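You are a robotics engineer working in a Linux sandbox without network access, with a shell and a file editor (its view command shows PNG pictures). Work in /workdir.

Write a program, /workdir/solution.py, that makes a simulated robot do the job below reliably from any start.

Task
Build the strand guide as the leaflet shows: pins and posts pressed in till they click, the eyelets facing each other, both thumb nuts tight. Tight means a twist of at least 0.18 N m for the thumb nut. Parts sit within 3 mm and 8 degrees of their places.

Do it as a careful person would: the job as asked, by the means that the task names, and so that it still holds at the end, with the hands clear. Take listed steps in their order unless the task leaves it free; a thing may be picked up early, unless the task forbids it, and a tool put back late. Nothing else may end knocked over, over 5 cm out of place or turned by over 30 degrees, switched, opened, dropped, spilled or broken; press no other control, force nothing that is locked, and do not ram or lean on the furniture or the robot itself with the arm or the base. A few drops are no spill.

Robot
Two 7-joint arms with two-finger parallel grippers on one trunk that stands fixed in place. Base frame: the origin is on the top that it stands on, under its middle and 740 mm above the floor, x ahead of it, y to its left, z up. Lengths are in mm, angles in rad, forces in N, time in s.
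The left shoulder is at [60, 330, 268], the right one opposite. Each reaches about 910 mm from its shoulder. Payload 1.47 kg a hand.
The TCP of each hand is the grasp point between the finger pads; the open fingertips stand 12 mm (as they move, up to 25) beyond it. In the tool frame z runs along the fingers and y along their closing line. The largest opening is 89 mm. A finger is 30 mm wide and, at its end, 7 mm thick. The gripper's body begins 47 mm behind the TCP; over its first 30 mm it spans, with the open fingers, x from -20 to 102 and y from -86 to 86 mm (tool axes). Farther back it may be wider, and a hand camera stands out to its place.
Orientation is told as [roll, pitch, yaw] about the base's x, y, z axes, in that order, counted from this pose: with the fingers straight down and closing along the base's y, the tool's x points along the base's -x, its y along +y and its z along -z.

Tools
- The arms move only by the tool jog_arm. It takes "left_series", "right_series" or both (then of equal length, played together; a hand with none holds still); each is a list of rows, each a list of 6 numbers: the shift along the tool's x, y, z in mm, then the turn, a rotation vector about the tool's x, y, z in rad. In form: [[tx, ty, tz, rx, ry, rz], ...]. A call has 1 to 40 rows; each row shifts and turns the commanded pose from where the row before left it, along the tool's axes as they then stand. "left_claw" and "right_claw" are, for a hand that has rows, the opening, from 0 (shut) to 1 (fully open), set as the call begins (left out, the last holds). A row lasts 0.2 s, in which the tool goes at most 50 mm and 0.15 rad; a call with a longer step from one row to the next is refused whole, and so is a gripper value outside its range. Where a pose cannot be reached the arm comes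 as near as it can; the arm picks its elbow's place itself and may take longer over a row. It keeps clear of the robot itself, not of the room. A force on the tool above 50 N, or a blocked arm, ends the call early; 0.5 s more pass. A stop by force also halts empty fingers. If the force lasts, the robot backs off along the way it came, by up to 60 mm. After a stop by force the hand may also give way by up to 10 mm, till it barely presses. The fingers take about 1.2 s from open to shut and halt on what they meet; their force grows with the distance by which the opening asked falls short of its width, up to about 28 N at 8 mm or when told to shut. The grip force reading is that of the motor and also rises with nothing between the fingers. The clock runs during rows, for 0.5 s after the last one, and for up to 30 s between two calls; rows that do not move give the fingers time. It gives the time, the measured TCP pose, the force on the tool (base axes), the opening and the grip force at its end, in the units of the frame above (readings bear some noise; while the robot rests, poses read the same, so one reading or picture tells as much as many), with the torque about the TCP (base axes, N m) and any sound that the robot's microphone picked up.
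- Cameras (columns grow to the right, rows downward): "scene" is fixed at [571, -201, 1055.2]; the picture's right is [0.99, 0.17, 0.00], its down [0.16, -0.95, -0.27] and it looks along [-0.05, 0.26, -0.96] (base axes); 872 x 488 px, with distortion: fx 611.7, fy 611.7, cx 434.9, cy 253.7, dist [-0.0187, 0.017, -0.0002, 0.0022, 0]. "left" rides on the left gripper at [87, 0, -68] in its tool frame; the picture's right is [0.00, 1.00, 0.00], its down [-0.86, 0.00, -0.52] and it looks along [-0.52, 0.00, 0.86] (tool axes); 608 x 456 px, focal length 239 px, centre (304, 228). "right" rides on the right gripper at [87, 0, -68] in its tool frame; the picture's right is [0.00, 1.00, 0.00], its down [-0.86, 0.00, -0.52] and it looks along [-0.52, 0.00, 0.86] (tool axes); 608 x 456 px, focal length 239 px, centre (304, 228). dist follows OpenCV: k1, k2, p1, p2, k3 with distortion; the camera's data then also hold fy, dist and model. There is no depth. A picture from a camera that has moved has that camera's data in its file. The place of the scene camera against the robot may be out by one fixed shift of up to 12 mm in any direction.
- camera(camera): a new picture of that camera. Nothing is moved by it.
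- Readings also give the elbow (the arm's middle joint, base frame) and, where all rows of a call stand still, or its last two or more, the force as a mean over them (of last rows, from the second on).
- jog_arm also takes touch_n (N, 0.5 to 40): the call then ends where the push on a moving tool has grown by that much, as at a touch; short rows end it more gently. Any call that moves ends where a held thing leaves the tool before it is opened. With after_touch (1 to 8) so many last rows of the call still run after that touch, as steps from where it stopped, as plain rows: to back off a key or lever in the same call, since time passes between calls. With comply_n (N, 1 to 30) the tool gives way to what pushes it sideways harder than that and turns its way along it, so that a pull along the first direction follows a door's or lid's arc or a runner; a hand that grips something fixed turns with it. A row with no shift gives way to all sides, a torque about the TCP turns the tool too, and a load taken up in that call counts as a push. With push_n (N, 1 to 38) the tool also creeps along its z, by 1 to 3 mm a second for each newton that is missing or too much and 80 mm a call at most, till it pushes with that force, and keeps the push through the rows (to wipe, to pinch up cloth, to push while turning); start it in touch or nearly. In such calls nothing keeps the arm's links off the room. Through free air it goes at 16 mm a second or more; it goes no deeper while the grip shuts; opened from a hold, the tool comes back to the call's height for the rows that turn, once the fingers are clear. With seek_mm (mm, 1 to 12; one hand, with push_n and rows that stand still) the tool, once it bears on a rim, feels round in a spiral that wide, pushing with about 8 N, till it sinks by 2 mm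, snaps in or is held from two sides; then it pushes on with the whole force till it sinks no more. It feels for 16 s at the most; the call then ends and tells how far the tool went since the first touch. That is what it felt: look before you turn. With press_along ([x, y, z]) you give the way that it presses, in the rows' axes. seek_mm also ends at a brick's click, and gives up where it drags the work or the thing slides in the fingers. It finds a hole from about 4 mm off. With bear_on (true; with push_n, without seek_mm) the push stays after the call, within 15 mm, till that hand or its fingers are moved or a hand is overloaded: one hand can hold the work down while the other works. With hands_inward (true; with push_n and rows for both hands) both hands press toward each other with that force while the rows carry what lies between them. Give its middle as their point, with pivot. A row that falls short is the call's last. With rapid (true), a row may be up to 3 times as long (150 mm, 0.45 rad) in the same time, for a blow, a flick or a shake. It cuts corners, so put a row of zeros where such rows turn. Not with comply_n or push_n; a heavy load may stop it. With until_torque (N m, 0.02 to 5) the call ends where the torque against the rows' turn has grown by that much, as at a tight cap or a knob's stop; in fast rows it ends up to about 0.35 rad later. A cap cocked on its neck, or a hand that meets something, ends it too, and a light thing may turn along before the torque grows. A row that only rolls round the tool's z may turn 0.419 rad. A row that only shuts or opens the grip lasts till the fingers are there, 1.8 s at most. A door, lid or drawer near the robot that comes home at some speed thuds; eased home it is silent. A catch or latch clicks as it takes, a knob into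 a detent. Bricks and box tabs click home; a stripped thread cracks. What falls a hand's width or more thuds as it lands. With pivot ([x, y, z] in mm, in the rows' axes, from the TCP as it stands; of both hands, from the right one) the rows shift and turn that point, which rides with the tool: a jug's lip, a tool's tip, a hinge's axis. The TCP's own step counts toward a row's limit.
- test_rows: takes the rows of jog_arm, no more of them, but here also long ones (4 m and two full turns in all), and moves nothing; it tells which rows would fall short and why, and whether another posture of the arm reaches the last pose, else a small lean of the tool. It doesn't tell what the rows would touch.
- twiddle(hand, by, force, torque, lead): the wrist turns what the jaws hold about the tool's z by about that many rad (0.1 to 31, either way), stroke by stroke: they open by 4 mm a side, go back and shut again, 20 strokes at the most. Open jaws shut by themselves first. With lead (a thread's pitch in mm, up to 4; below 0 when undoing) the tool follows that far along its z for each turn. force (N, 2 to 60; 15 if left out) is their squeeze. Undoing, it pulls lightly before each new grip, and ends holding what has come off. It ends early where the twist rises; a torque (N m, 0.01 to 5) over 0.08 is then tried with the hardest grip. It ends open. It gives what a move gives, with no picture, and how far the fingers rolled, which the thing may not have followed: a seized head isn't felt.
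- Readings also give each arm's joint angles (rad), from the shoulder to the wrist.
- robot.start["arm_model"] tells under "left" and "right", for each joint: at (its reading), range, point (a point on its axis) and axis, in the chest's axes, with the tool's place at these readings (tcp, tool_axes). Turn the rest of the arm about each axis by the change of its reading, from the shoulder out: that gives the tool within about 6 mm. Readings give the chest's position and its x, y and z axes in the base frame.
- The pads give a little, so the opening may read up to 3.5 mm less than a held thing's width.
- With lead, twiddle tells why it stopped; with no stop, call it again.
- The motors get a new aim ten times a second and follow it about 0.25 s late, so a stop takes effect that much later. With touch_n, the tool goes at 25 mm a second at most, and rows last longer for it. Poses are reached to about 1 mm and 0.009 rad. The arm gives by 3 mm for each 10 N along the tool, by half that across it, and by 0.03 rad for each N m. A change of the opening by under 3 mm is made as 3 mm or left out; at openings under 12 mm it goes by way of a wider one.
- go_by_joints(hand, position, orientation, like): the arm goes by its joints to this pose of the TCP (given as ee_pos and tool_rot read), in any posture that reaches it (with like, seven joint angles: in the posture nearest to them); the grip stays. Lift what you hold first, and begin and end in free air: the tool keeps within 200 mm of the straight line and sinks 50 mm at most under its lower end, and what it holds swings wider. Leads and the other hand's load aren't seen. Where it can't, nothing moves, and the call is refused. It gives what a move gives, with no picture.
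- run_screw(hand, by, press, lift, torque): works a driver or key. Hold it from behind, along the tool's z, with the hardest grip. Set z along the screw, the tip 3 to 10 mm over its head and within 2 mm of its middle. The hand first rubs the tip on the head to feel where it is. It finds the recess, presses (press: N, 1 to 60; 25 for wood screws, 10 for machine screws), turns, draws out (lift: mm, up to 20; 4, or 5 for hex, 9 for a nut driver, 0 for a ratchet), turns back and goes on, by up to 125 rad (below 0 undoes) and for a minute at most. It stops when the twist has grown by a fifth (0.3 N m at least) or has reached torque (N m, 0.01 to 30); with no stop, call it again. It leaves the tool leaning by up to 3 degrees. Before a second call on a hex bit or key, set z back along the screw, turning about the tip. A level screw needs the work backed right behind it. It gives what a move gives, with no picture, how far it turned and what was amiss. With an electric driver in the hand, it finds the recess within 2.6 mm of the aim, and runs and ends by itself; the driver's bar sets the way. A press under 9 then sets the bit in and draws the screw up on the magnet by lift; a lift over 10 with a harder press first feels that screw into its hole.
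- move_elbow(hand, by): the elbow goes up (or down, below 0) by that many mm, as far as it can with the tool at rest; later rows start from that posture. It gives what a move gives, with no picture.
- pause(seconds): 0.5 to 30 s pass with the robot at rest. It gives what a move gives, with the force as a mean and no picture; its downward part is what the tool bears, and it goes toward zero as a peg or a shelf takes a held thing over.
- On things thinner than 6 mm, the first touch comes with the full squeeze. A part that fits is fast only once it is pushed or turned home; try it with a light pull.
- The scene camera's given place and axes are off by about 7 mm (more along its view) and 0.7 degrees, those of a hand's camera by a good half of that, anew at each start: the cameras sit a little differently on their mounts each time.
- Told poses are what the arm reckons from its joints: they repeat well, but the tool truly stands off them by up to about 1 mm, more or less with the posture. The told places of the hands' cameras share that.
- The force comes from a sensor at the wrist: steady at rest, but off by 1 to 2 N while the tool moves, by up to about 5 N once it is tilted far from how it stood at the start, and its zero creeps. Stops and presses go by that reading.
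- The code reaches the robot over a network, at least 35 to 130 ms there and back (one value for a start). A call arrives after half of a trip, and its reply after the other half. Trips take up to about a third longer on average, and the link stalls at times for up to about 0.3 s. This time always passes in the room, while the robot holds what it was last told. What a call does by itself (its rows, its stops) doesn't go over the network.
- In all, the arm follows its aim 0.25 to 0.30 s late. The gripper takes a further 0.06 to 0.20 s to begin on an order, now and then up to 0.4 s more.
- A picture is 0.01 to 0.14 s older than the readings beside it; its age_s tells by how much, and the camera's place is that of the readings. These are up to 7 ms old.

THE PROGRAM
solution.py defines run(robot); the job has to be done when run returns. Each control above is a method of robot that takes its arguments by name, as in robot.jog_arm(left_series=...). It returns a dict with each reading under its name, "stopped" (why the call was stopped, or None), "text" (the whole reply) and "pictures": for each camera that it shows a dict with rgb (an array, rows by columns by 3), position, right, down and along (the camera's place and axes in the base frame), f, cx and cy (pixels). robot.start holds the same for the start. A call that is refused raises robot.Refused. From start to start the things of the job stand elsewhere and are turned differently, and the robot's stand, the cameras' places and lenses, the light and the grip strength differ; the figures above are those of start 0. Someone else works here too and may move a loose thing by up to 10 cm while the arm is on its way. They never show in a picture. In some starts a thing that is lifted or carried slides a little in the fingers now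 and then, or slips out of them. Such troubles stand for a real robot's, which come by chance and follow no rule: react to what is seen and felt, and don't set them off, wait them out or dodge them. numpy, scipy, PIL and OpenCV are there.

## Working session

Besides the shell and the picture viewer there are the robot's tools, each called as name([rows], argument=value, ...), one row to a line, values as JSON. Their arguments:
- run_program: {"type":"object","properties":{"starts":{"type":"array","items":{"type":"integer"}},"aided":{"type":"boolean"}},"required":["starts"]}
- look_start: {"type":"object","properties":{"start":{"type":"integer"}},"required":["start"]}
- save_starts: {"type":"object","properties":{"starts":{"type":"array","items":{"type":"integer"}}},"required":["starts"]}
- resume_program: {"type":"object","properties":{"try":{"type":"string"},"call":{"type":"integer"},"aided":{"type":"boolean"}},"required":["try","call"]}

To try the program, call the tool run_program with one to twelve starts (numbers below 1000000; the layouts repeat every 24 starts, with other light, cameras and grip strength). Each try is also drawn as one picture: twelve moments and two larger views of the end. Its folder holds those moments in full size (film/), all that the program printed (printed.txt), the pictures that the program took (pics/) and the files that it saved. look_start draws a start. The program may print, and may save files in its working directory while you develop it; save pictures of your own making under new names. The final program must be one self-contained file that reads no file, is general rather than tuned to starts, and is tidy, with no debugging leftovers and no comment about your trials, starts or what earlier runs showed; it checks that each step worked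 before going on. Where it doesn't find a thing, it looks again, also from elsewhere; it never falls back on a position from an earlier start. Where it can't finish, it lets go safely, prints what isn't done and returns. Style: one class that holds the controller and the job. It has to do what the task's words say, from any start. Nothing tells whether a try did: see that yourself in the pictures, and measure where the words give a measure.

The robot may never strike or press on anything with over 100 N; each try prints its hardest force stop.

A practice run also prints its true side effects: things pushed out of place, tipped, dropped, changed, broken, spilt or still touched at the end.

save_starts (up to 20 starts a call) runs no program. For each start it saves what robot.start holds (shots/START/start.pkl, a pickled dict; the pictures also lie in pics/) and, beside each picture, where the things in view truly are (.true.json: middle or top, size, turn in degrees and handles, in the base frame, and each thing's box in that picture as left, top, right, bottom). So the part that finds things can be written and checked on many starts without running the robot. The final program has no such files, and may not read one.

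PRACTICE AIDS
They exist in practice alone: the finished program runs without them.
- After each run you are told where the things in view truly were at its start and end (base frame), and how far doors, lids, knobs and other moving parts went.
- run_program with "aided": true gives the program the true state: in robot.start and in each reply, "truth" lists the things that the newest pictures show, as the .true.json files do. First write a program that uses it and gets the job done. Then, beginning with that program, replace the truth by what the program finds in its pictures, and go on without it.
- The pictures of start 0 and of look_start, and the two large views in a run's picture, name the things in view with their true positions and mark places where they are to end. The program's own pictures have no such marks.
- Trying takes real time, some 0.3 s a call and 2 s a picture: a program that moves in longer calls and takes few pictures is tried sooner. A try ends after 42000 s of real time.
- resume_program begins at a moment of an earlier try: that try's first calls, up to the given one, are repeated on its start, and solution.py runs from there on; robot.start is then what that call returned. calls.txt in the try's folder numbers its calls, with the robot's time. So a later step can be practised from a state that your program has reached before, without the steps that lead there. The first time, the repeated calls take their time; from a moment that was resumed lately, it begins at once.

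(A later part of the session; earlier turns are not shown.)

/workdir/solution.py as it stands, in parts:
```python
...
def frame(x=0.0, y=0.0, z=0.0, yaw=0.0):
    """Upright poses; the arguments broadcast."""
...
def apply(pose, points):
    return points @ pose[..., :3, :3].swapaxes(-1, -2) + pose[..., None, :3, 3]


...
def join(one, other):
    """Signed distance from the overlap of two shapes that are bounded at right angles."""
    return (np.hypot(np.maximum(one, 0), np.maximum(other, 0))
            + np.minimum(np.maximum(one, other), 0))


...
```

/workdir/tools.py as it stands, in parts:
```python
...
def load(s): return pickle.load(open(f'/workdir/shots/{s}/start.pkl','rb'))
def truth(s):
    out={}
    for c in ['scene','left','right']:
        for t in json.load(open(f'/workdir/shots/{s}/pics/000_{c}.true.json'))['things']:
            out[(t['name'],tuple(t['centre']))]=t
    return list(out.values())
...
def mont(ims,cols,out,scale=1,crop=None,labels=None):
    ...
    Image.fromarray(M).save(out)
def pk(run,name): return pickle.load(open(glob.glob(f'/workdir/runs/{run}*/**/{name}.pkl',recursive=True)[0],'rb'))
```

run_program(starts=[0,2,3,4,6,8,15,19,33,62,35,44], aided=true)

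```text
start 0: the program ran to its end; ended at 25 s after 18 calls; force stops 0; side effects: none; picture: runs/020_start0/film.png
truly, at the start (base frame, mm): strand guide base middle [444.0, 113.0, 29.0], turned 36.0 degrees; grooved roller middle [266.0, -274.0, 11.0], turned 41.0 degrees; grooved roller middle [327.0, -221.0, 11.0], turned 41.0 degrees; grooved roller middle [387.0, -168.0, 11.0], turned 41.0 degrees; grooved roller middle [247.0, -191.0, 11.0], turned 41.0 degrees; grooved roller middle [307.0, -138.0, 11.0], turned 41.0 degrees; spacer sleeve middle [780.0, 197.0, 15.0], turned 49.0 degrees; spacer sleeve middle [822.0, 245.0, 15.0], turned 49.0 degrees; roller guard middle [685.0, 321.0, 33.0], turned 49.0 degrees; axle pin middle [143.0, -163.0, 25.0], turned 41.0 degrees; axle pin middle [180.0, -130.0, 25.0], turned 41.0 degrees; axle pin middle [218.0, -97.0, 25.0], turned 41.0 degrees; axle pin middle [256.0, -64.0, 25.0], turned 41.0 degrees; axle pin middle [293.0, -31.0, 25.0], turned 41.0 degrees; eyelet post middle [729.0, 237.0, 22.0], turned 49.0 degrees; thumb nut middle [731.0, 155.0, 12.0], turned 49.0 degrees
truly, at the end (base frame, mm): strand guide base middle [444.0, 113.0, 29.0], turned 36.0 degrees; grooved roller middle [266.0, -274.0, 11.0], turned 41.0 degrees; grooved roller middle [327.0, -221.0, 11.0], turned 41.0 degrees; grooved roller middle [387.0, -168.0, 11.0], turned 41.0 degrees; grooved roller middle [247.0, -191.0, 11.0], turned 41.0 degrees; grooved roller middle [307.0, -138.0, 11.0], turned 41.0 degrees; spacer sleeve middle [780.0, 197.0, 15.0], turned 49.0 degrees; spacer sleeve middle [822.0, 245.0, 15.0], turned 49.0 degrees; roller guard middle [685.0, 321.0, 33.0], turned 49.0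 degrees; axle pin middle [143.0, -163.0, 25.0], turned 41.0 degrees; axle pin middle [180.0, -130.0, 25.0], turned 41.0 degrees; axle pin middle [218.0, -97.0, 25.0], turned 41.0 degrees; axle pin middle [256.0, -64.0, 25.0], turned 41.0 degrees; axle pin middle [293.0, -31.0, 25.0], turned 41.0 degrees; eyelet post middle [729.0, 237.0, 22.0], turned 49.0 degrees; thumb nut middle [731.0, 155.0, 12.0], turned 49.0 degrees

start 2: the program ran to its end; ended at 25 s after 18 calls; force stops 0; side effects: none; picture: runs/020_start2/film.png
truly, at the start (base frame, mm): strand guide base middle [455.0, 130.0, 29.0], turned 57.0 degrees; grooved roller middle [247.0, -273.0, 11.0], turned 38.0 degrees; grooved roller middle [310.0, -223.0, 11.0], turned 38.0 degrees; grooved roller middle [373.0, -173.0, 11.0], turned 38.0 degrees; grooved roller middle [232.0, -189.0, 11.0], turned 38.0 degrees; grooved roller middle [295.0, -139.0, 11.0], turned 38.0 degrees; spacer sleeve middle [758.0, 187.0, 15.0], turned 40.0 degrees; spacer sleeve middle [806.0, 228.0, 15.0], turned 40.0 degrees; roller guard middle [683.0, 324.0, 33.0], turned 40.0 degrees; axle pin middle [129.0, -156.0, 25.0], turned 38.0 degrees; axle pin middle [169.0, -125.0, 25.0], turned 38.0 degrees; axle pin middle [208.0, -94.0, 25.0], turned 38.0 degrees; axle pin middle [247.0, -63.0, 25.0], turned 38.0 degrees; axle pin middle [286.0, -32.0, 25.0], turned 38.0 degrees; eyelet post middle [713.0, 235.0, 22.0], turned 40.0 degrees; thumb nut middle [703.0, 154.0, 12.0], turned 40.0 degrees
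truly, at the end (base frame, mm): strand guide base middle [455.0, 130.0, 29.0], turned 57.0 degrees; grooved roller middle [247.0, -273.0, 11.0], turned 38.0 degrees; grooved roller middle [310.0, -223.0, 11.0], turned 38.0 degrees; grooved roller middle [373.0, -173.0, 11.0], turned 38.0 degrees; grooved roller middle [232.0, -189.0, 11.0], turned 38.0 degrees; grooved roller middle [295.0, -139.0, 11.0], turned 38.0 degrees; spacer sleeve middle [758.0, 187.0, 15.0], turned 40.0 degrees; spacer sleeve middle [806.0, 228.0, 15.0], turned 40.0 degrees; roller guard middle [683.0, 324.0, 33.0], turned 40.0 degrees; axle pin middle [129.0, -156.0, 25.0], turned 38.0 degrees; axle pin middle [169.0, -125.0, 25.0], turned 38.0 degrees; axle pin middle [208.0, -94.0, 25.0], turned 38.0 degrees; axle pin middle [247.0, -63.0, 25.0], turned 38.0 degrees; axle pin middle [286.0, -32.0, 25.0], turned 38.0 degrees; eyelet post middle [713.0, 235.0, 22.0], turned 40.0 degrees; thumb nut middle [703.0, 154.0, 12.0], turned 40.0 degrees

start 3: the program ran to its end; ended at 23 s after 18 calls; force stops 0; side effects: none; picture: runs/020_start3/film.png
truly, at the start (base frame, mm): strand guide base middle [451.0, 139.0, 29.0], turned 30.0 degrees; grooved roller middle [302.0, -280.0, 11.0], turned 44.0 degrees; grooved roller middle [360.0, -225.0, 11.0], turned 44.0 degrees; grooved roller middle [418.0, -170.0, 11.0], turned 44.0 degrees; grooved roller middle [279.0, -198.0, 11.0], turned 44.0 degrees; grooved roller middle [337.0, -143.0, 11.0], turned 44.0 degrees; spacer sleeve middle [793.0, 204.0, 15.0], turned 55.0 degrees; spacer sleeve middle [830.0, 256.0, 15.0], turned 55.0 degrees; roller guard middle [687.0, 318.0, 33.0], turned 55.0 degrees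; axle pin middle [174.0, -174.0, 25.0], turned 44.0 degrees; axle pin middle [210.0, -140.0, 25.0], turned 44.0 degrees; axle pin middle [246.0, -106.0, 25.0], turned 44.0 degrees; axle pin middle [283.0, -71.0, 25.0], turned 44.0 degrees; axle pin middle [319.0, -37.0, 25.0], turned 44.0 degrees; eyelet post middle [738.0, 238.0, 22.0], turned 55.0 degrees; thumb nut middle [749.0, 158.0, 12.0], turned 55.0 degrees
truly, at the end (base frame, mm): strand guide base middle [451.0, 139.0, 29.0], turned 30.0 degrees; grooved roller middle [302.0, -280.0, 11.0], turned 44.0 degrees; grooved roller middle [360.0, -225.0, 11.0], turned 44.0 degrees; grooved roller middle [418.0, -170.0, 11.0], turned 44.0 degrees; grooved roller middle [279.0, -198.0, 11.0], turned 44.0 degrees; grooved roller middle [337.0, -143.0, 11.0], turned 44.0 degrees; spacer sleeve middle [793.0, 204.0, 15.0], turned 55.0 degrees; spacer sleeve middle [830.0, 256.0, 15.0], turned 55.0 degrees; roller guard middle [687.0, 318.0, 33.0], turned 55.0 degrees; axle pin middle [174.0, -174.0, 25.0], turned 44.0 degrees; axle pin middle [210.0, -140.0, 25.0], turned 44.0 degrees; axle pin middle [246.0, -106.0, 25.0], turned 44.0 degrees; axle pin middle [283.0, -71.0, 25.0], turned 44.0 degrees; axle pin middle [319.0, -37.0, 25.0], turned 44.0 degrees; eyelet post middle [738.0, 238.0, 22.0], turned 55.0 degrees; thumb nut middle [749.0, 158.0, 12.0], turned 55.0 degrees

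start 4: the program ran to its end; ended at 24 s after 18 calls; force stops 0; side effects: none; picture: runs/020_start4/film.png
truly, at the start (base frame, mm): strand guide base middle [348.0, 120.0, 29.0], turned 53.0 degrees; grooved roller middle [198.0, -284.0, 11.0], turned 40.0 degrees; grooved roller middle [259.0, -233.0, 11.0], turned 40.0 degrees; grooved roller middle [321.0, -182.0, 11.0], turned 40.0 degrees; grooved roller middle [180.0, -201.0, 11.0], turned 40.0 degrees; grooved roller middle [242.0, -150.0, 11.0], turned 40.0 degrees; spacer sleeve middle [701.0, 172.0, 15.0], turned 37.0 degrees; spacer sleeve middle [752.0, 211.0, 15.0], turned 37.0 degrees; roller guard middle [635.0, 314.0, 33.0], turned 37.0 degrees; axle pin middle [77.0, -170.0, 25.0], turned 40.0 degrees; axle pin middle [115.0, -138.0, 25.0], turned 40.0 degrees; axle pin middle [154.0, -106.0, 25.0], turned 40.0 degrees; axle pin middle [192.0, -74.0, 25.0], turned 40.0 degrees; axle pin middle [231.0, -42.0, 25.0], turned 40.0 degrees; eyelet post middle [660.0, 223.0, 22.0], turned 37.0 degrees; thumb nut middle [645.0, 143.0, 12.0], turned 37.0 degrees
truly, at the end (base frame, mm): strand guide base middle [348.0, 120.0, 29.0], turned 53.0 degrees; grooved roller middle [198.0, -284.0, 11.0], turned 40.0 degrees; grooved roller middle [259.0, -233.0, 11.0], turned 40.0 degrees; grooved roller middle [321.0, -182.0, 11.0], turned 40.0 degrees; grooved roller middle [180.0, -201.0, 11.0], turned 40.0 degrees; grooved roller middle [242.0, -150.0, 11.0], turned 40.0 degrees; spacer sleeve middle [701.0, 172.0, 15.0], turned 37.0 degrees; spacer sleeve middle [752.0, 211.0, 15.0], turned 37.0 degrees; roller guard middle [635.0, 314.0, 33.0], turned 37.0 degrees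; axle pin middle [77.0, -170.0, 25.0], turned 40.0 degrees; axle pin middle [115.0, -138.0, 25.0], turned 40.0 degrees; axle pin middle [154.0, -106.0, 25.0], turned 40.0 degrees; axle pin middle [192.0, -74.0, 25.0], turned 40.0 degrees; axle pin middle [231.0, -42.0, 25.0], turned 40.0 degrees; eyelet post middle [660.0, 223.0, 22.0], turned 37.0 degrees; thumb nut middle [645.0, 143.0, 12.0], turned 37.0 degrees

start 6: the program ran to its end; ended at 25 s after 18 calls; force stops 0; side effects: none; picture: runs/020_start6/film.png
truly, at the start (base frame, mm): strand guide base middle [343.0, 117.0, 29.0], turned 51.0 degrees; grooved roller middle [209.0, -282.0, 11.0], turned 46.0 degrees; grooved roller middle [265.0, -224.0, 11.0], turned 46.0 degrees; grooved roller middle [320.0, -166.0, 11.0], turned 46.0 degrees; grooved roller middle [183.0, -201.0, 11.0], turned 46.0 degrees; grooved roller middle [238.0, -143.0, 11.0], turned 46.0 degrees; spacer sleeve middle [719.0, 179.0, 15.0], turned 54.0 degrees; spacer sleeve middle [756.0, 231.0, 15.0], turned 54.0 degrees; roller guard middle [614.0, 296.0, 33.0], turned 54.0 degrees; axle pin middle [76.0, -182.0, 25.0], turned 46.0 degrees; axle pin middle [111.0, -146.0, 25.0], turned 46.0 degrees; axle pin middle [146.0, -110.0, 25.0], turned 46.0 degrees; axle pin middle [180.0, -74.0, 25.0], turned 46.0 degrees; axle pin middle [215.0, -38.0, 25.0], turned 46.0 degrees; eyelet post middle [664.0, 216.0, 22.0], turned 54.0 degrees; thumb nut middle [673.0, 135.0, 12.0], turned 54.0 degrees
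truly, at the end (base frame, mm): strand guide base middle [343.0, 117.0, 29.0], turned 51.0 degrees; grooved roller middle [209.0, -282.0, 11.0], turned 46.0 degrees; grooved roller middle [265.0, -224.0, 11.0], turned 46.0 degrees; grooved roller middle [320.0, -166.0, 11.0], turned 46.0 degrees; grooved roller middle [183.0, -201.0, 11.0], turned 46.0 degrees; grooved roller middle [238.0, -143.0, 11.0], turned 46.0 degrees; spacer sleeve middle [719.0, 179.0, 15.0], turned 54.0 degrees; spacer sleeve middle [756.0, 231.0, 15.0], turned 54.0 degrees; roller guard middle [614.0, 296.0, 33.0], turned 54.0 degrees; axle pin middle [76.0, -182.0, 25.0], turned 46.0 degrees; axle pin middle [111.0, -146.0, 25.0], turned 46.0 degrees; axle pin middle [146.0, -110.0, 25.0], turned 46.0 degrees; axle pin middle [180.0, -74.0, 25.0], turned 46.0 degrees; axle pin middle [215.0, -38.0, 25.0], turned 46.0 degrees; eyelet post middle [664.0, 216.0, 22.0], turned 54.0 degrees; thumb nut middle [673.0, 135.0, 12.0], turned 54.0 degrees

start 8: the program ran to its end; ended at 24 s after 18 calls; force stops 0; side effects: none; picture: runs/020_start8/film.png
truly, at the start (base frame, mm): strand guide base middle [433.0, -115.0, 29.0], turned 72.0 degrees; grooved roller middle [587.0, -509.0, 11.0], turned 89.0 degrees; grooved roller middle [588.0, -429.0, 11.0], turned 89.0 degrees; grooved roller middle [589.0, -349.0, 11.0], turned 89.0 degrees; grooved roller middle [512.0, -468.0, 11.0], turned 89.0 degrees; grooved roller middle [514.0, -388.0, 11.0], turned 89.0 degrees; spacer sleeve middle [604.0, 197.0, 15.0], turned 103.0 degrees; spacer sleeve middle [589.0, 259.0, 15.0], turned 103.0 degrees; roller guard middle [448.0, 193.0, 33.0], turned 103.0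 degrees; axle pin middle [421.0, -526.0, 25.0], turned 89.0 degrees; axle pin middle [422.0, -476.0, 25.0], turned 89.0 degrees; axle pin middle [423.0, -426.0, 25.0], turned 89.0 degrees; axle pin middle [424.0, -376.0, 25.0], turned 89.0 degrees; axle pin middle [425.0, -326.0, 25.0], turned 89.0 degrees; eyelet post middle [542.0, 179.0, 22.0], turned 103.0 degrees; thumb nut middle [609.0, 133.0, 12.0], turned 103.0 degrees
truly, at the end (base frame, mm): strand guide base middle [433.0, -115.0, 29.0], turned 72.0 degrees; grooved roller middle [587.0, -509.0, 11.0], turned 89.0 degrees; grooved roller middle [588.0, -429.0, 11.0], turned 89.0 degrees; grooved roller middle [589.0, -349.0, 11.0], turned 89.0 degrees; grooved roller middle [512.0, -468.0, 11.0], turned 89.0 degrees; grooved roller middle [514.0, -388.0, 11.0], turned 89.0 degrees; spacer sleeve middle [604.0, 197.0, 15.0], turned 103.0 degrees; spacer sleeve middle [589.0, 259.0, 15.0], turned 103.0 degrees; roller guard middle [448.0, 193.0, 33.0], turned 103.0 degrees; axle pin middle [421.0, -526.0, 25.0], turned 89.0 degrees; axle pin middle [422.0, -476.0, 25.0], turned 89.0 degrees; axle pin middle [423.0, -426.0, 25.0], turned 89.0 degrees; axle pin middle [424.0, -376.0, 25.0], turned 89.0 degrees; axle pin middle [425.0, -326.0, 25.0], turned 89.0 degrees; eyelet post middle [542.0, 179.0, 22.0], turned 103.0 degrees; thumb nut middle [609.0, 133.0, 12.0], turned 103.0 degrees

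start 15: the program ran to its end; ended at 22 s after 18 calls; force stops 0; side effects: none; picture: runs/020_start15/film.png
truly, at the start (base frame, mm): strand guide base middle [429.0, 94.0, 29.0], turned 97.0 degrees; grooved roller middle [612.0, -314.0, 11.0], turned 85.0 degrees; grooved roller middle [619.0, -234.0, 11.0], turned 85.0 degrees; grooved roller middle [626.0, -154.0, 11.0], turned 85.0 degrees; grooved roller middle [541.0, -267.0, 11.0], turned 85.0 degrees; grooved roller middle [548.0, -188.0, 11.0], turned 85.0 degrees; spacer sleeve middle [634.0, 384.0, 15.0], turned 99.0 degrees; spacer sleeve middle [624.0, 447.0, 15.0], turned 99.0 degrees; roller guard middle [478.0, 392.0, 33.0], turned 99.0 degrees; axle pin middle [446.0, -319.0, 25.0], turned 85.0 degrees; axle pin middle [450.0, -270.0, 25.0], turned 85.0 degrees; axle pin middle [455.0, -220.0, 25.0], turned 85.0 degrees; axle pin middle [459.0, -170.0, 25.0], turned 85.0 degrees; axle pin middle [463.0, -120.0, 25.0], turned 85.0 degrees; eyelet post middle [570.0, 371.0, 22.0], turned 99.0 degrees; thumb nut middle [634.0, 320.0, 12.0], turned 99.0 degrees
truly, at the end (base frame, mm): strand guide base middle [429.0, 94.0, 29.0], turned 97.0 degrees; grooved roller middle [612.0, -314.0, 11.0], turned 85.0 degrees; grooved roller middle [619.0, -234.0, 11.0], turned 85.0 degrees; grooved roller middle [626.0, -154.0, 11.0], turned 85.0 degrees; grooved roller middle [541.0, -267.0, 11.0], turned 85.0 degrees; grooved roller middle [548.0, -188.0, 11.0], turned 85.0 degrees; spacer sleeve middle [634.0, 384.0, 15.0], turned 99.0 degrees; spacer sleeve middle [624.0, 447.0, 15.0], turned 99.0 degrees; roller guard middle [478.0, 392.0, 33.0], turned 99.0 degrees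; axle pin middle [446.0, -319.0, 25.0], turned 85.0 degrees; axle pin middle [450.0, -270.0, 25.0], turned 85.0 degrees; axle pin middle [455.0, -220.0, 25.0], turned 85.0 degrees; axle pin middle [459.0, -170.0, 25.0], turned 85.0 degrees; axle pin middle [463.0, -120.0, 25.0], turned 85.0 degrees; eyelet post middle [570.0, 371.0, 22.0], turned 99.0 degrees; thumb nut middle [634.0, 320.0, 12.0], turned 99.0 degrees

start 19: the program ran to its end; ended at 23 s after 18 calls; force stops 0; side effects: none; picture: runs/020_start19/film.png
truly, at the start (base frame, mm): strand guide base middle [433.0, 105.0, 29.0], turned 87.0 degrees; grooved roller middle [590.0, -300.0, 11.0], turned 80.0 degrees; grooved roller middle [603.0, -221.0, 11.0], turned 80.0 degrees; grooved roller middle [617.0, -142.0, 11.0], turned 80.0 degrees; grooved roller middle [523.0, -248.0, 11.0], turned 80.0 degrees; grooved roller middle [536.0, -169.0, 11.0], turned 80.0 degrees; spacer sleeve middle [601.0, 386.0, 15.0], turned 97.0 degrees; spacer sleeve middle [594.0, 450.0, 15.0], turned 97.0 degrees; roller guard middle [446.0, 399.0, 33.0], turned 97.0 degrees; axle pin middle [424.0, -293.0, 25.0], turned 80.0 degrees; axle pin middle [432.0, -243.0, 25.0], turned 80.0 degrees; axle pin middle [441.0, -194.0, 25.0], turned 80.0 degrees; axle pin middle [449.0, -145.0, 25.0], turned 80.0 degrees; axle pin middle [457.0, -95.0, 25.0], turned 80.0 degrees; eyelet post middle [537.0, 375.0, 22.0], turned 97.0 degrees; thumb nut middle [599.0, 322.0, 12.0], turned 97.0 degrees
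truly, at the end (base frame, mm): strand guide base middle [433.0, 105.0, 29.0], turned 87.0 degrees; grooved roller middle [590.0, -300.0, 11.0], turned 80.0 degrees; grooved roller middle [603.0, -221.0, 11.0], turned 80.0 degrees; grooved roller middle [617.0, -142.0, 11.0], turned 80.0 degrees; grooved roller middle [523.0, -248.0, 11.0], turned 80.0 degrees; grooved roller middle [536.0, -169.0, 11.0], turned 80.0 degrees; spacer sleeve middle [601.0, 386.0, 15.0], turned 97.0 degrees; spacer sleeve middle [594.0, 450.0, 15.0], turned 97.0 degrees; roller guard middle [446.0, 399.0, 33.0], turned 97.0 degrees; axle pin middle [424.0, -293.0, 25.0], turned 80.0 degrees; axle pin middle [432.0, -243.0, 25.0], turned 80.0 degrees; axle pin middle [441.0, -194.0, 25.0], turned 80.0 degrees; axle pin middle [449.0, -145.0, 25.0], turned 80.0 degrees; axle pin middle [457.0, -95.0, 25.0], turned 80.0 degrees; eyelet post middle [537.0, 375.0, 22.0], turned 97.0 degrees; thumb nut middle [599.0, 322.0, 12.0], turned 97.0 degrees

start 33: the program ran to its end; ended at 22 s after 18 calls; force stops 0; side effects: none; picture: runs/020_start33/film.png
truly, at the start (base frame, mm): strand guide base middle [416.0, 125.0, 29.0], turned 48.0 degrees; grooved roller middle [276.0, -268.0, 11.0], turned 48.0 degrees; grooved roller middle [329.0, -208.0, 11.0], turned 48.0 degrees; grooved roller middle [382.0, -148.0, 11.0], turned 48.0 degrees; grooved roller middle [246.0, -189.0, 11.0], turned 48.0 degrees; grooved roller middle [299.0, -129.0, 11.0], turned 48.0 degrees; spacer sleeve middle [767.0, 209.0, 15.0], turned 48.0 degrees; spacer sleeve middle [810.0, 257.0, 15.0], turned 48.0 degrees; roller guard middle [675.0, 336.0, 33.0], turned 48.0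 degrees; axle pin middle [139.0, -174.0, 25.0], turned 48.0 degrees; axle pin middle [172.0, -136.0, 25.0], turned 48.0 degrees; axle pin middle [205.0, -99.0, 25.0], turned 48.0 degrees; axle pin middle [239.0, -61.0, 25.0], turned 48.0 degrees; axle pin middle [272.0, -24.0, 25.0], turned 48.0 degrees; eyelet post middle [717.0, 251.0, 22.0], turned 48.0 degrees; thumb nut middle [717.0, 169.0, 12.0], turned 48.0 degrees
truly, at the end (base frame, mm): strand guide base middle [416.0, 125.0, 29.0], turned 48.0 degrees; grooved roller middle [276.0, -268.0, 11.0], turned 48.0 degrees; grooved roller middle [329.0, -208.0, 11.0], turned 48.0 degrees; grooved roller middle [382.0, -148.0, 11.0], turned 48.0 degrees; grooved roller middle [246.0, -189.0, 11.0], turned 48.0 degrees; grooved roller middle [299.0, -129.0, 11.0], turned 48.0 degrees; spacer sleeve middle [767.0, 209.0, 15.0], turned 48.0 degrees; spacer sleeve middle [810.0, 257.0, 15.0], turned 48.0 degrees; roller guard middle [675.0, 336.0, 33.0], turned 48.0 degrees; axle pin middle [139.0, -174.0, 25.0], turned 48.0 degrees; axle pin middle [172.0, -136.0, 25.0], turned 48.0 degrees; axle pin middle [205.0, -99.0, 25.0], turned 48.0 degrees; axle pin middle [239.0, -61.0, 25.0], turned 48.0 degrees; axle pin middle [272.0, -24.0, 25.0], turned 48.0 degrees; eyelet post middle [717.0, 251.0, 22.0], turned 48.0 degrees; thumb nut middle [717.0, 169.0, 12.0], turned 48.0 degrees

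start 62: the program ran to its end; ended at 22 s after 18 calls; force stops 0; side effects: none; picture: runs/020_start62/film.png
truly, at the start (base frame, mm): strand guide base middle [422.0, 122.0, 29.0], turned 45.0 degrees; grooved roller middle [269.0, -287.0, 11.0], turned 33.0 degrees; grooved roller middle [336.0, -244.0, 11.0], turned 33.0 degrees; grooved roller middle [403.0, -201.0, 11.0], turned 33.0 degrees; grooved roller middle [262.0, -203.0, 11.0], turned 33.0 degrees; grooved roller middle [329.0, -159.0, 11.0], turned 33.0 degrees; spacer sleeve middle [762.0, 197.0, 15.0], turned 40.0 degrees; spacer sleeve middle [812.0, 238.0, 15.0], turned 39.0 degrees; roller guard middle [689.0, 337.0, 33.0], turned 39.0 degrees; axle pin middle [162.0, -159.0, 25.0], turned 33.0 degrees; axle pin middle [204.0, -132.0, 25.0], turned 33.0 degrees; axle pin middle [247.0, -105.0, 25.0], turned 33.0 degrees; axle pin middle [289.0, -78.0, 25.0], turned 33.0 degrees; axle pin middle [331.0, -51.0, 25.0], turned 33.0 degrees; eyelet post middle [721.0, 244.0, 22.0], turned 42.0 degrees; thumb nut middle [708.0, 164.0, 12.0], turned 40.0 degrees
truly, at the end (base frame, mm): strand guide base middle [422.0, 122.0, 29.0], turned 45.0 degrees; grooved roller middle [269.0, -287.0, 11.0], turned 33.0 degrees; grooved roller middle [336.0, -244.0, 11.0], turned 33.0 degrees; grooved roller middle [403.0, -201.0, 11.0], turned 33.0 degrees; grooved roller middle [262.0, -203.0, 11.0], turned 33.0 degrees; grooved roller middle [329.0, -159.0, 11.0], turned 33.0 degrees; spacer sleeve middle [762.0, 197.0, 15.0], turned 40.0 degrees; spacer sleeve middle [812.0, 238.0, 15.0], turned 39.0 degrees; roller guard middle [689.0, 337.0, 33.0], turned 39.0 degrees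; axle pin middle [162.0, -159.0, 25.0], turned 33.0 degrees; axle pin middle [204.0, -132.0, 25.0], turned 33.0 degrees; axle pin middle [247.0, -105.0, 25.0], turned 33.0 degrees; axle pin middle [289.0, -78.0, 25.0], turned 33.0 degrees; axle pin middle [331.0, -51.0, 25.0], turned 33.0 degrees; eyelet post middle [721.0, 244.0, 22.0], turned 42.0 degrees; thumb nut middle [708.0, 164.0, 12.0], turned 40.0 degrees

start 35: the program ran to its end; ended at 26 s after 18 calls; force stops 0; side effects: none; picture: runs/020_start35/film.png
truly, at the start (base frame, mm): strand guide base middle [443.0, 132.0, 29.0], turned 52.0 degrees; grooved roller middle [274.0, -272.0, 11.0], turned 43.0 degrees; grooved roller middle [333.0, -217.0, 11.0], turned 43.0 degrees; grooved roller middle [392.0, -163.0, 11.0], turned 43.0 degrees; grooved roller middle [253.0, -189.0, 11.0], turned 43.0 degrees; grooved roller middle [312.0, -135.0, 11.0], turned 43.0 degrees; spacer sleeve middle [766.0, 194.0, 15.0], turned 43.0 degrees; spacer sleeve middle [813.0, 237.0, 15.0], turned 43.0 degrees; roller guard middle [686.0, 328.0, 33.0], turned 43.0 degrees; axle pin middle [148.0, -164.0, 25.0], turned 43.0 degrees; axle pin middle [184.0, -130.0, 25.0], turned 43.0 degrees; axle pin middle [221.0, -96.0, 25.0], turned 43.0 degrees; axle pin middle [258.0, -62.0, 25.0], turned 43.0 degrees; axle pin middle [295.0, -28.0, 25.0], turned 43.0 degrees; eyelet post middle [720.0, 239.0, 22.0], turned 43.0 degrees; thumb nut middle [713.0, 158.0, 12.0], turned 43.0 degrees
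truly, at the end (base frame, mm): strand guide base middle [443.0, 132.0, 29.0], turned 52.0 degrees; grooved roller middle [274.0, -272.0, 11.0], turned 43.0 degrees; grooved roller middle [333.0, -217.0, 11.0], turned 43.0 degrees; grooved roller middle [392.0, -163.0, 11.0], turned 43.0 degrees; grooved roller middle [253.0, -189.0, 11.0], turned 43.0 degrees; grooved roller middle [312.0, -135.0, 11.0], turned 43.0 degrees; spacer sleeve middle [766.0, 194.0, 15.0], turned 43.0 degrees; spacer sleeve middle [813.0, 237.0, 15.0], turned 43.0 degrees; roller guard middle [686.0, 328.0, 33.0], turned 43.0 degrees; axle pin middle [148.0, -164.0, 25.0], turned 43.0 degrees; axle pin middle [184.0, -130.0, 25.0], turned 43.0 degrees; axle pin middle [221.0, -96.0, 25.0], turned 43.0 degrees; axle pin middle [258.0, -62.0, 25.0], turned 43.0 degrees; axle pin middle [295.0, -28.0, 25.0], turned 43.0 degrees; eyelet post middle [720.0, 239.0, 22.0], turned 43.0 degrees; thumb nut middle [713.0, 158.0, 12.0], turned 43.0 degrees

start 44: the program ran to its end; ended at 26 s after 18 calls; force stops 0; side effects: none; picture: runs/020_start44/film.png
truly, at the start (base frame, mm): strand guide base middle [444.0, 119.0, 29.0], turned 54.0 degrees; grooved roller middle [252.0, -269.0, 11.0], turned 37.0 degrees; grooved roller middle [317.0, -221.0, 11.0], turned 37.0 degrees; grooved roller middle [381.0, -173.0, 11.0], turned 37.0 degrees; grooved roller middle [240.0, -185.0, 11.0], turned 37.0 degrees; grooved roller middle [304.0, -137.0, 11.0], turned 37.0 degrees; spacer sleeve middle [768.0, 189.0, 15.0], turned 38.0 degrees; spacer sleeve middle [819.0, 228.0, 15.0], turned 38.0 degrees; roller guard middle [700.0, 329.0, 33.0], turned 38.0 degrees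; axle pin middle [138.0, -149.0, 25.0], turned 37.0 degrees; axle pin middle [178.0, -119.0, 25.0], turned 37.0 degrees; axle pin middle [218.0, -89.0, 25.0], turned 37.0 degrees; axle pin middle [258.0, -59.0, 25.0], turned 37.0 degrees; axle pin middle [298.0, -29.0, 25.0], turned 37.0 degrees; eyelet post middle [726.0, 238.0, 22.0], turned 38.0 degrees; thumb nut middle [712.0, 158.0, 12.0], turned 38.0 degrees
truly, at the end (base frame, mm): strand guide base middle [444.0, 119.0, 29.0], turned 54.0 degrees; grooved roller middle [252.0, -269.0, 11.0], turned 37.0 degrees; grooved roller middle [317.0, -221.0, 11.0], turned 37.0 degrees; grooved roller middle [381.0, -173.0, 11.0], turned 37.0 degrees; grooved roller middle [240.0, -185.0, 11.0], turned 37.0 degrees; grooved roller middle [304.0, -137.0, 11.0], turned 37.0 degrees; spacer sleeve middle [768.0, 189.0, 15.0], turned 38.0 degrees; spacer sleeve middle [819.0, 228.0, 15.0], turned 38.0 degrees; roller guard middle [700.0, 329.0, 33.0], turned 38.0 degrees; axle pin middle [138.0, -149.0, 25.0], turned 37.0 degrees; axle pin middle [178.0, -119.0, 25.0], turned 37.0 degrees; axle pin middle [218.0, -89.0, 25.0], turned 37.0 degrees; axle pin middle [258.0, -59.0, 25.0], turned 37.0 degrees; axle pin middle [298.0, -29.0, 25.0], turned 37.0 degrees; eyelet post middle [726.0, 238.0, 22.0], turned 38.0 degrees; thumb nut middle [712.0, 158.0, 12.0], turned 38.0 degrees
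```

```bash
cd /workdir; python3 -c "
from tools import *
S=[2,4,8,19,33,62,35,44];N=['L0','L1','R0','R1']
mont([pk('020_start%d/'%s,n)[0]['rgb'] for s in S for n in N],8,'tmp/a.png',scale=.42,labels=[f'{s} {n}' for s in S for n in N])" 2>&1 | tail -1; sed -i 's#runs/{run}\*/\*\*/{name}.pkl#runs/{run}*/**/{name}.pkl#' tools.py; cat >> tools.py <<'E'
def pq(run,s,name): return pickle.load(open(f'/workdir/runs/{run}_start{s}/{name}.pkl','rb'))
E
python3 -c "
from tools import *
S=[2,4,8,19,33,62,35,44];N=['L0','L1','R0','R1']
mont([pq('020',s,n)[0]['rgb'] for s in S for n in N],4,'tmp/a.png',scale=.55,labels=[f'{s} {n}' for s in S for n in N])"
```

```text
IndexError: list index out of range
```

View /workdir/tmp/a.png

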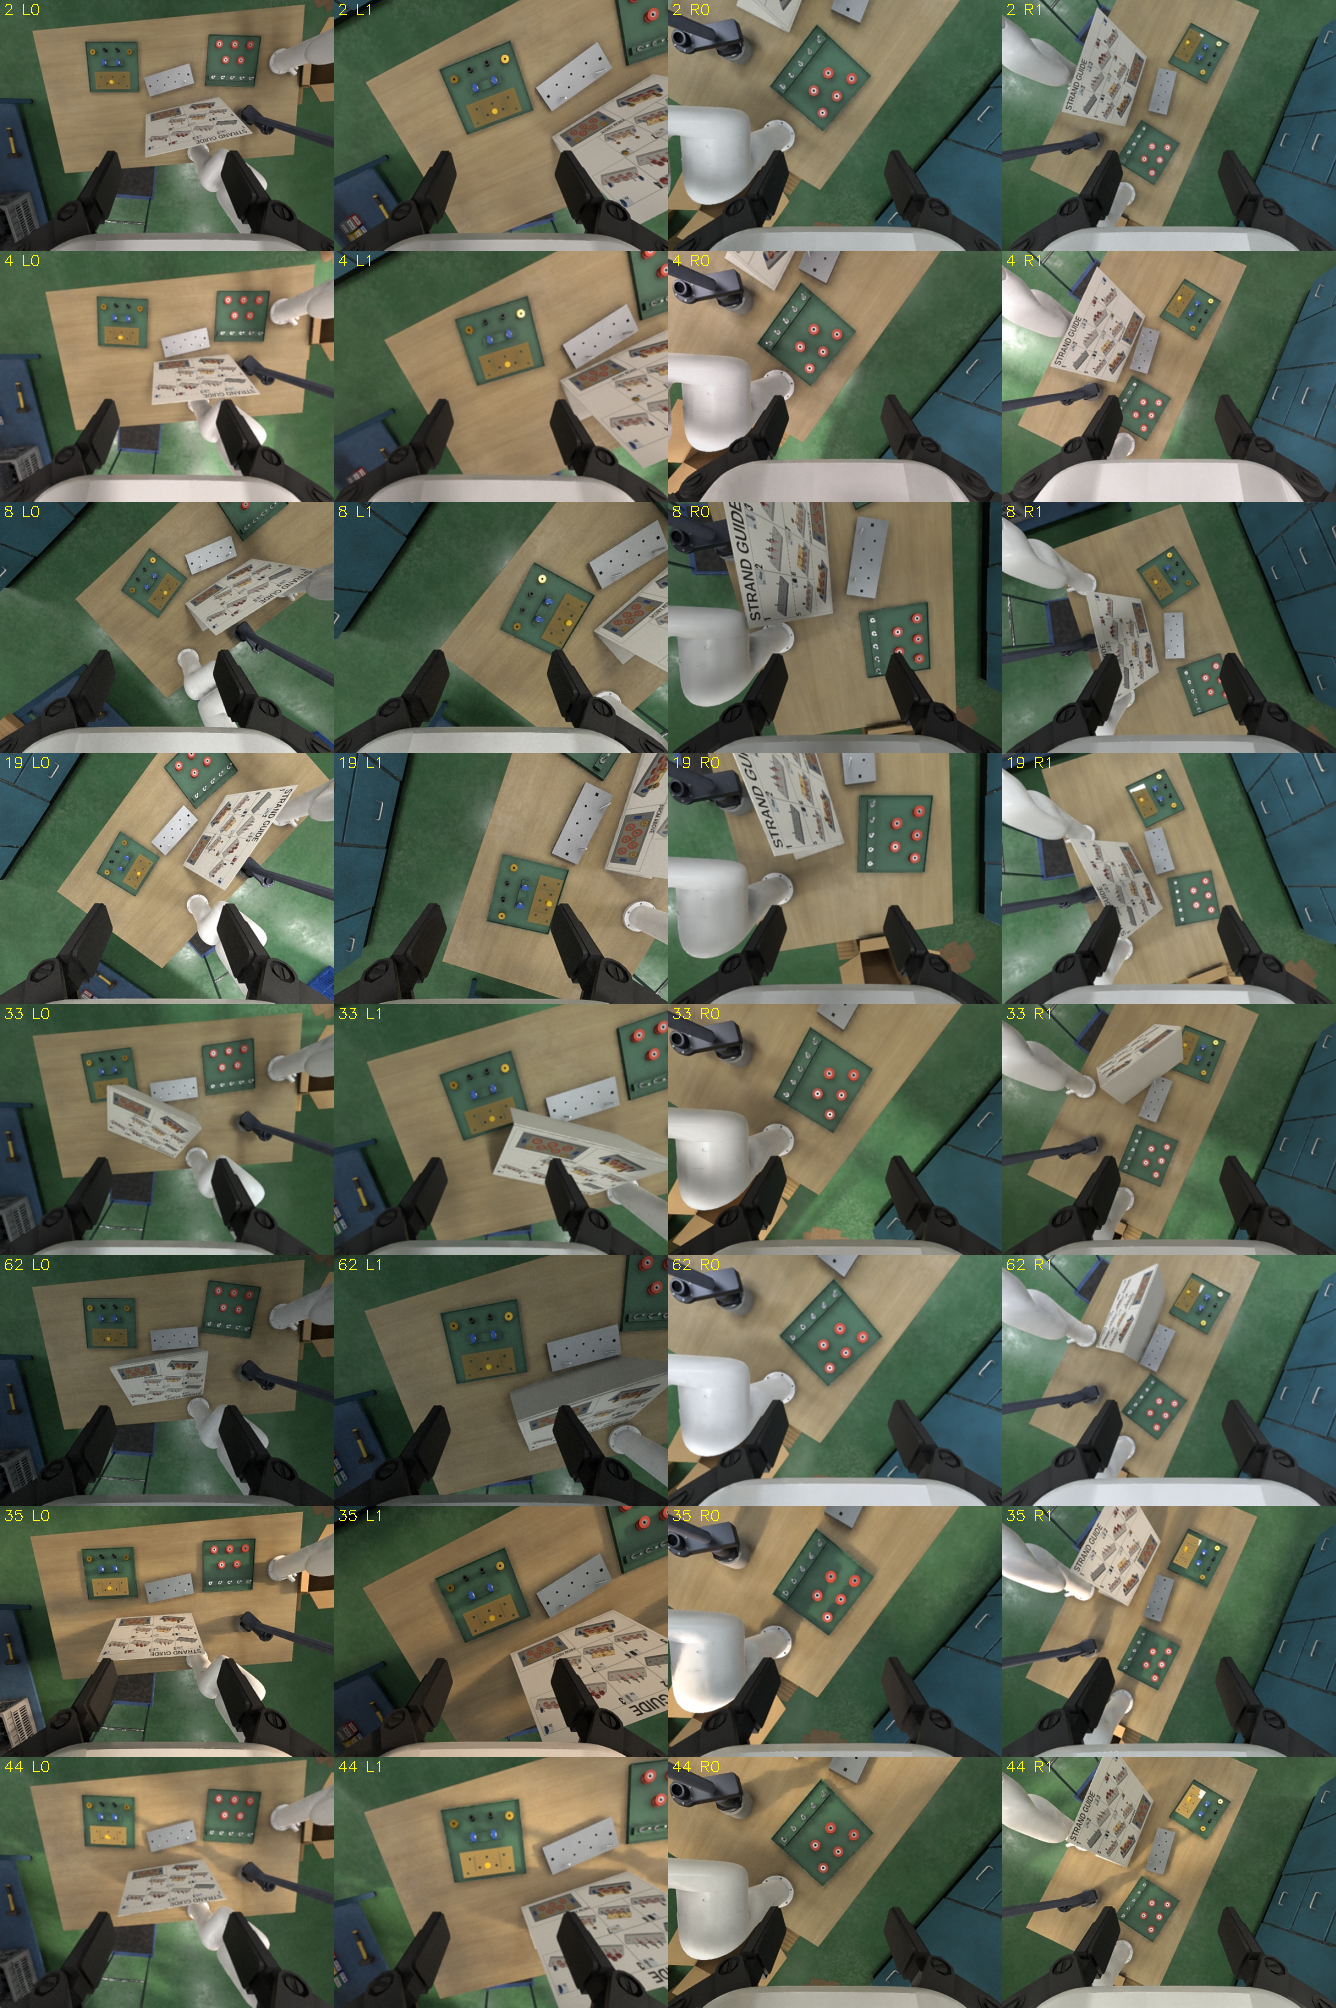

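```bash
cd /workdir; cat > /tmp/t.py <<'E'
from tools import *
import solution as S
np.set_printoptions(suppress=True,precision=2,linewidth=200)
def proj(p,P):
    q=(np.array(P,float)-p['position'])@np.array([p['right'],p['down'],p['along']]).T
    return q[...,:2]/q[...,2:]*p['f']+[p['cx'],p['cy']]
for s in [0,2,3,4,6,8,15,19,33,62,35,44]:
  T={}
  for t in truth(s): T.setdefault(t['name'].split()[-1],t)
  for n,items in (('L2',[('table','base',(0,-90,0)),('base','base',(70,-35,18)),('tray','sleeve',(0,-25,4)),('post','post',(0,0,39)),('sleeve','sleeve',(7,0,26)),('nut','nut',(0,8,20)),('knob','guard',(0,10,45)),('guard','guard',(75,-5,25))]),('R2',[('table','base',(-100,-90,0)),('base','base',(-90,-35,18)),('tray','roller',(40,0,4)),('rol','roller',(14,0,18)),('pin','pin',(0,0,45))])):
    p,tool,w,_=pq('020',s,n);g=np.log(cv2.blur(p['rgb'].astype(np.float32),(3,3))+8);out=[]
    for name,k,o in items:
        t=T[k];P=S.apply(S.frame(*t['centre'][:2],0,np.radians(t['yaw'])),np.array([o]))[0];u,v=proj(p,P).round().astype(int)
        c=g[np.clip(v,0,455),np.clip(u,0,607)];c=np.array([c[0]-c[1],c[2]-c[1],c[1]])
        if name=='table': ref=c;out.append('T %5.2f %5.2f %.1f'%tuple(c))
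        else: out.append('%s %5.2f %5.2f %4.1f'%(name,*(c-ref)))
    print(s,n,'f%d'%p['f'],'|'.join(out))
  print('   ',(np.linalg.inv(tool)@np.r_[p['position'],1])[:3],tool[:3,:3].T@p['along'],p['rgb'].shape,[k for k in p if k in('dist','fy')])
E
python3 - < /tmp/t.py | sort -s -k2,2
```

```text
    [ 83.21   0.22 -62.55] [-0.52  0.    0.86] (456, 608, 3) []
    [ 85.93  -0.22 -67.17] [-0.52 -0.    0.86] (456, 608, 3) []
    [ 86.05   0.41 -67.34] [-0.52  0.    0.86] (456, 608, 3) []
    [ 86.1   -0.3  -66.71] [-0.52  0.    0.86] (456, 608, 3) []
    [ 86.21   0.03 -66.97] [-0.52 -0.    0.86] (456, 608, 3) []
    [ 86.29  -0.02 -67.17] [-0.52 -0.    0.86] (456, 608, 3) []
    [ 86.33   0.09 -66.93] [-0.52 -0.    0.86] (456, 608, 3) []
    [ 86.41  -0.12 -66.6 ] [-0.52 -0.    0.86] (456, 608, 3) []
    [ 86.42   0.5  -67.12] [-0.52 -0.    0.86] (456, 608, 3) []
    [ 86.45  -0.12 -67.19] [-0.52  0.    0.86] (456, 608, 3) []
    [ 86.46  -0.16 -67.35] [-0.52 -0.    0.86] (456, 608, 3) []
    [ 86.52   0.37 -66.33] [-0.52 -0.    0.85] (456, 608, 3) []
0 L2 f239 T  0.05 -0.19 4.9|base -0.10  0.23  0.2|tray -0.38  0.06 -0.3|post -0.37  0.71 -0.2|sleeve -0.10  0.22 -0.7|nut -0.05  0.02  0.6|knob  0.09 -0.87  0.4|guard  0.05 -0.25 -0.2
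2 L2 f239 T  0.12 -0.28 4.9|base -0.12  0.28  0.2|tray -0.40  0.10 -0.3|post -0.37  0.76 -0.2|sleeve -0.34  0.14 -0.5|nut -0.10  0.16  0.6|knob  0.07 -0.92  0.3|guard  0.04 -0.21 -0.2
3 L2 f239 T  0.11 -0.29 5.1|base -0.11  0.25  0.2|tray -0.38  0.06 -0.4|post -0.37  0.72 -0.2|sleeve -0.14  0.22 -0.8|nut -0.11  0.09  0.5|knob  0.06 -0.84  0.3|guard  0.06 -0.23 -0.2
4 L2 f239 T  0.15 -0.26 5.0|base -0.11  0.25  0.2|tray -0.38  0.07 -0.3|post -0.37  0.72 -0.2|sleeve -0.17  0.18 -0.5|nut -0.12  0.20  0.6|knob  0.06 -0.91  0.3|guard  0.06 -0.22 -0.2
6 L2 f239 T  0.14 -0.33 4.9|base -0.12  0.26  0.1|tray -0.40  0.07 -0.3|post -0.41  0.76 -0.3|sleeve -0.38  0.07 -0.7|nut -0.11  0.12  0.6|knob  0.06 -0.88  0.3|guard  0.05 -0.25 -0.2
8 L2 f239 T  0.09 -0.25 4.7|base  0.01 -0.02 -0.9|tray -0.40  0.07 -0.1|post -0.36  0.72  0.0|sleeve -0.14  0.20 -0.6|nut -0.08 -0.09  0.8|knob  0.09 -0.88  0.5|guard  0.05 -0.25  0.0
15 L2 f239 T  0.09 -0.26 5.3|base -0.10  0.24  0.2|tray -0.39  0.05 -0.4|post -0.37  0.71 -0.2|sleeve -0.13  0.21 -0.6|nut -0.09  0.22  0.3|knob  0.05 -0.88  0.2|guard  0.06 -0.24 -0.3
19 L2 f239 T  0.11 -0.25 5.0|base  0.01 -0.03 -1.2|tray -0.42  0.07 -0.3|post -0.39  0.76 -0.3|sleeve -0.39  0.08 -0.8|nut -0.04  0.03  0.4|knob  0.08 -0.94  0.3|guard  0.07 -0.22 -0.2
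33 L2 f239 T  0.08 -0.26 5.0|base -0.12  0.25  0.2|tray -0.39  0.07 -0.3|post -0.34  0.71 -0.2|sleeve -0.10  0.24 -0.9|nut -0.10  0.19  0.6|knob  0.08 -0.98  0.2|guard  0.04 -0.21 -0.3
62 L2 f239 T  0.07 -0.24 4.4|base -0.11  0.24  0.2|tray -0.40  0.09 -0.2|post -0.45  0.77 -0.1|sleeve -0.17  0.23 -0.6|nut -0.08  0.03  0.7|knob  0.07 -1.06  0.4|guard  0.04 -0.25 -0.0
35 L2 f239 T  0.18 -0.36 4.9|base -0.19  0.32 -0.1|tray -0.46  0.09 -0.5|post -0.52  0.84 -0.4|sleeve -0.16  0.30 -0.8|nut -0.08 -0.32  0.5|knob  0.07 -0.99  0.1|guard  0.06 -0.20 -0.3
44 L2 f239 T  0.18 -0.31 5.2|base -0.18  0.29 -0.1|tray -0.45  0.07 -0.4|post -0.53  0.81 -0.4|sleeve -0.32  0.18 -1.2|nut -0.16 -0.02  0.4|knob  0.04 -1.08  0.2|guard  0.03 -0.23 -0.2
0 R2 f239 T  0.09 -0.24 4.9|base -0.13  0.27  0.1|tray -0.42  0.09 -0.3|rol  0.50  0.17 -0.3|pin -0.16  0.23  0.2
2 R2 f239 T  0.08 -0.23 5.0|base -0.12  0.27  0.2|tray -0.41  0.06 -0.3|rol  0.45  0.17 -0.3|pin -0.17  0.19  0.0
3 R2 f239 T  0.11 -0.31 5.0|base -0.11  0.28  0.1|tray -0.39  0.08 -0.4|rol  0.55  0.14 -0.3|pin -0.20  0.19 -0.1
4 R2 f239 T  0.15 -0.25 5.0|base -0.12  0.27  0.1|tray -0.38  0.09 -0.3|rol  0.51  0.15 -0.2|pin -0.14  0.23  0.2
6 R2 f239 T  0.16 -0.32 5.0|base -0.13  0.27  0.1|tray -0.39  0.08 -0.3|rol  0.52  0.14 -0.3|pin -0.16  0.20 -0.0
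8 R2 f239 T  0.12 -0.27 4.7|base -0.15  0.27  0.1|tray -0.41  0.10 -0.1|rol  0.45  0.18 -0.0|pin -0.20  0.22  0.2
15 R2 f239 T  0.14 -0.28 5.2|base -0.13  0.26  0.0|tray -0.36  0.10 -0.3|rol  0.32  0.16 -0.2|pin -0.29  0.11 -0.4
19 R2 f239 T  0.10 -0.24 5.1|base -0.13  0.26  0.1|tray -0.39  0.08 -0.3|rol  0.44  0.16 -0.2|pin -0.11  0.19 -0.5
33 R2 f239 T  0.13 -0.30 4.9|base -0.13  0.28  0.1|tray -0.41  0.09 -0.4|rol  0.52  0.17 -0.3|pin -0.15  0.25  0.3
62 R2 f239 T  0.09 -0.22 5.0|base -0.13  0.26  0.2|tray -0.42  0.08 -0.3|rol  0.60  0.12 -0.4|pin -0.34  0.12 -0.4
35 R2 f239 T  0.15 -0.31 5.0|base -0.20  0.33 -0.0|tray -0.42  0.15 -0.6|rol  0.43  0.10 -1.0|pin -0.31  0.26 -0.6
44 R2 f239 T  0.16 -0.34 5.0|base -0.18  0.30  0.0|tray -0.43  0.12 -0.5|rol  0.49  0.18 -0.5|pin -0.17  0.28  0.1
```

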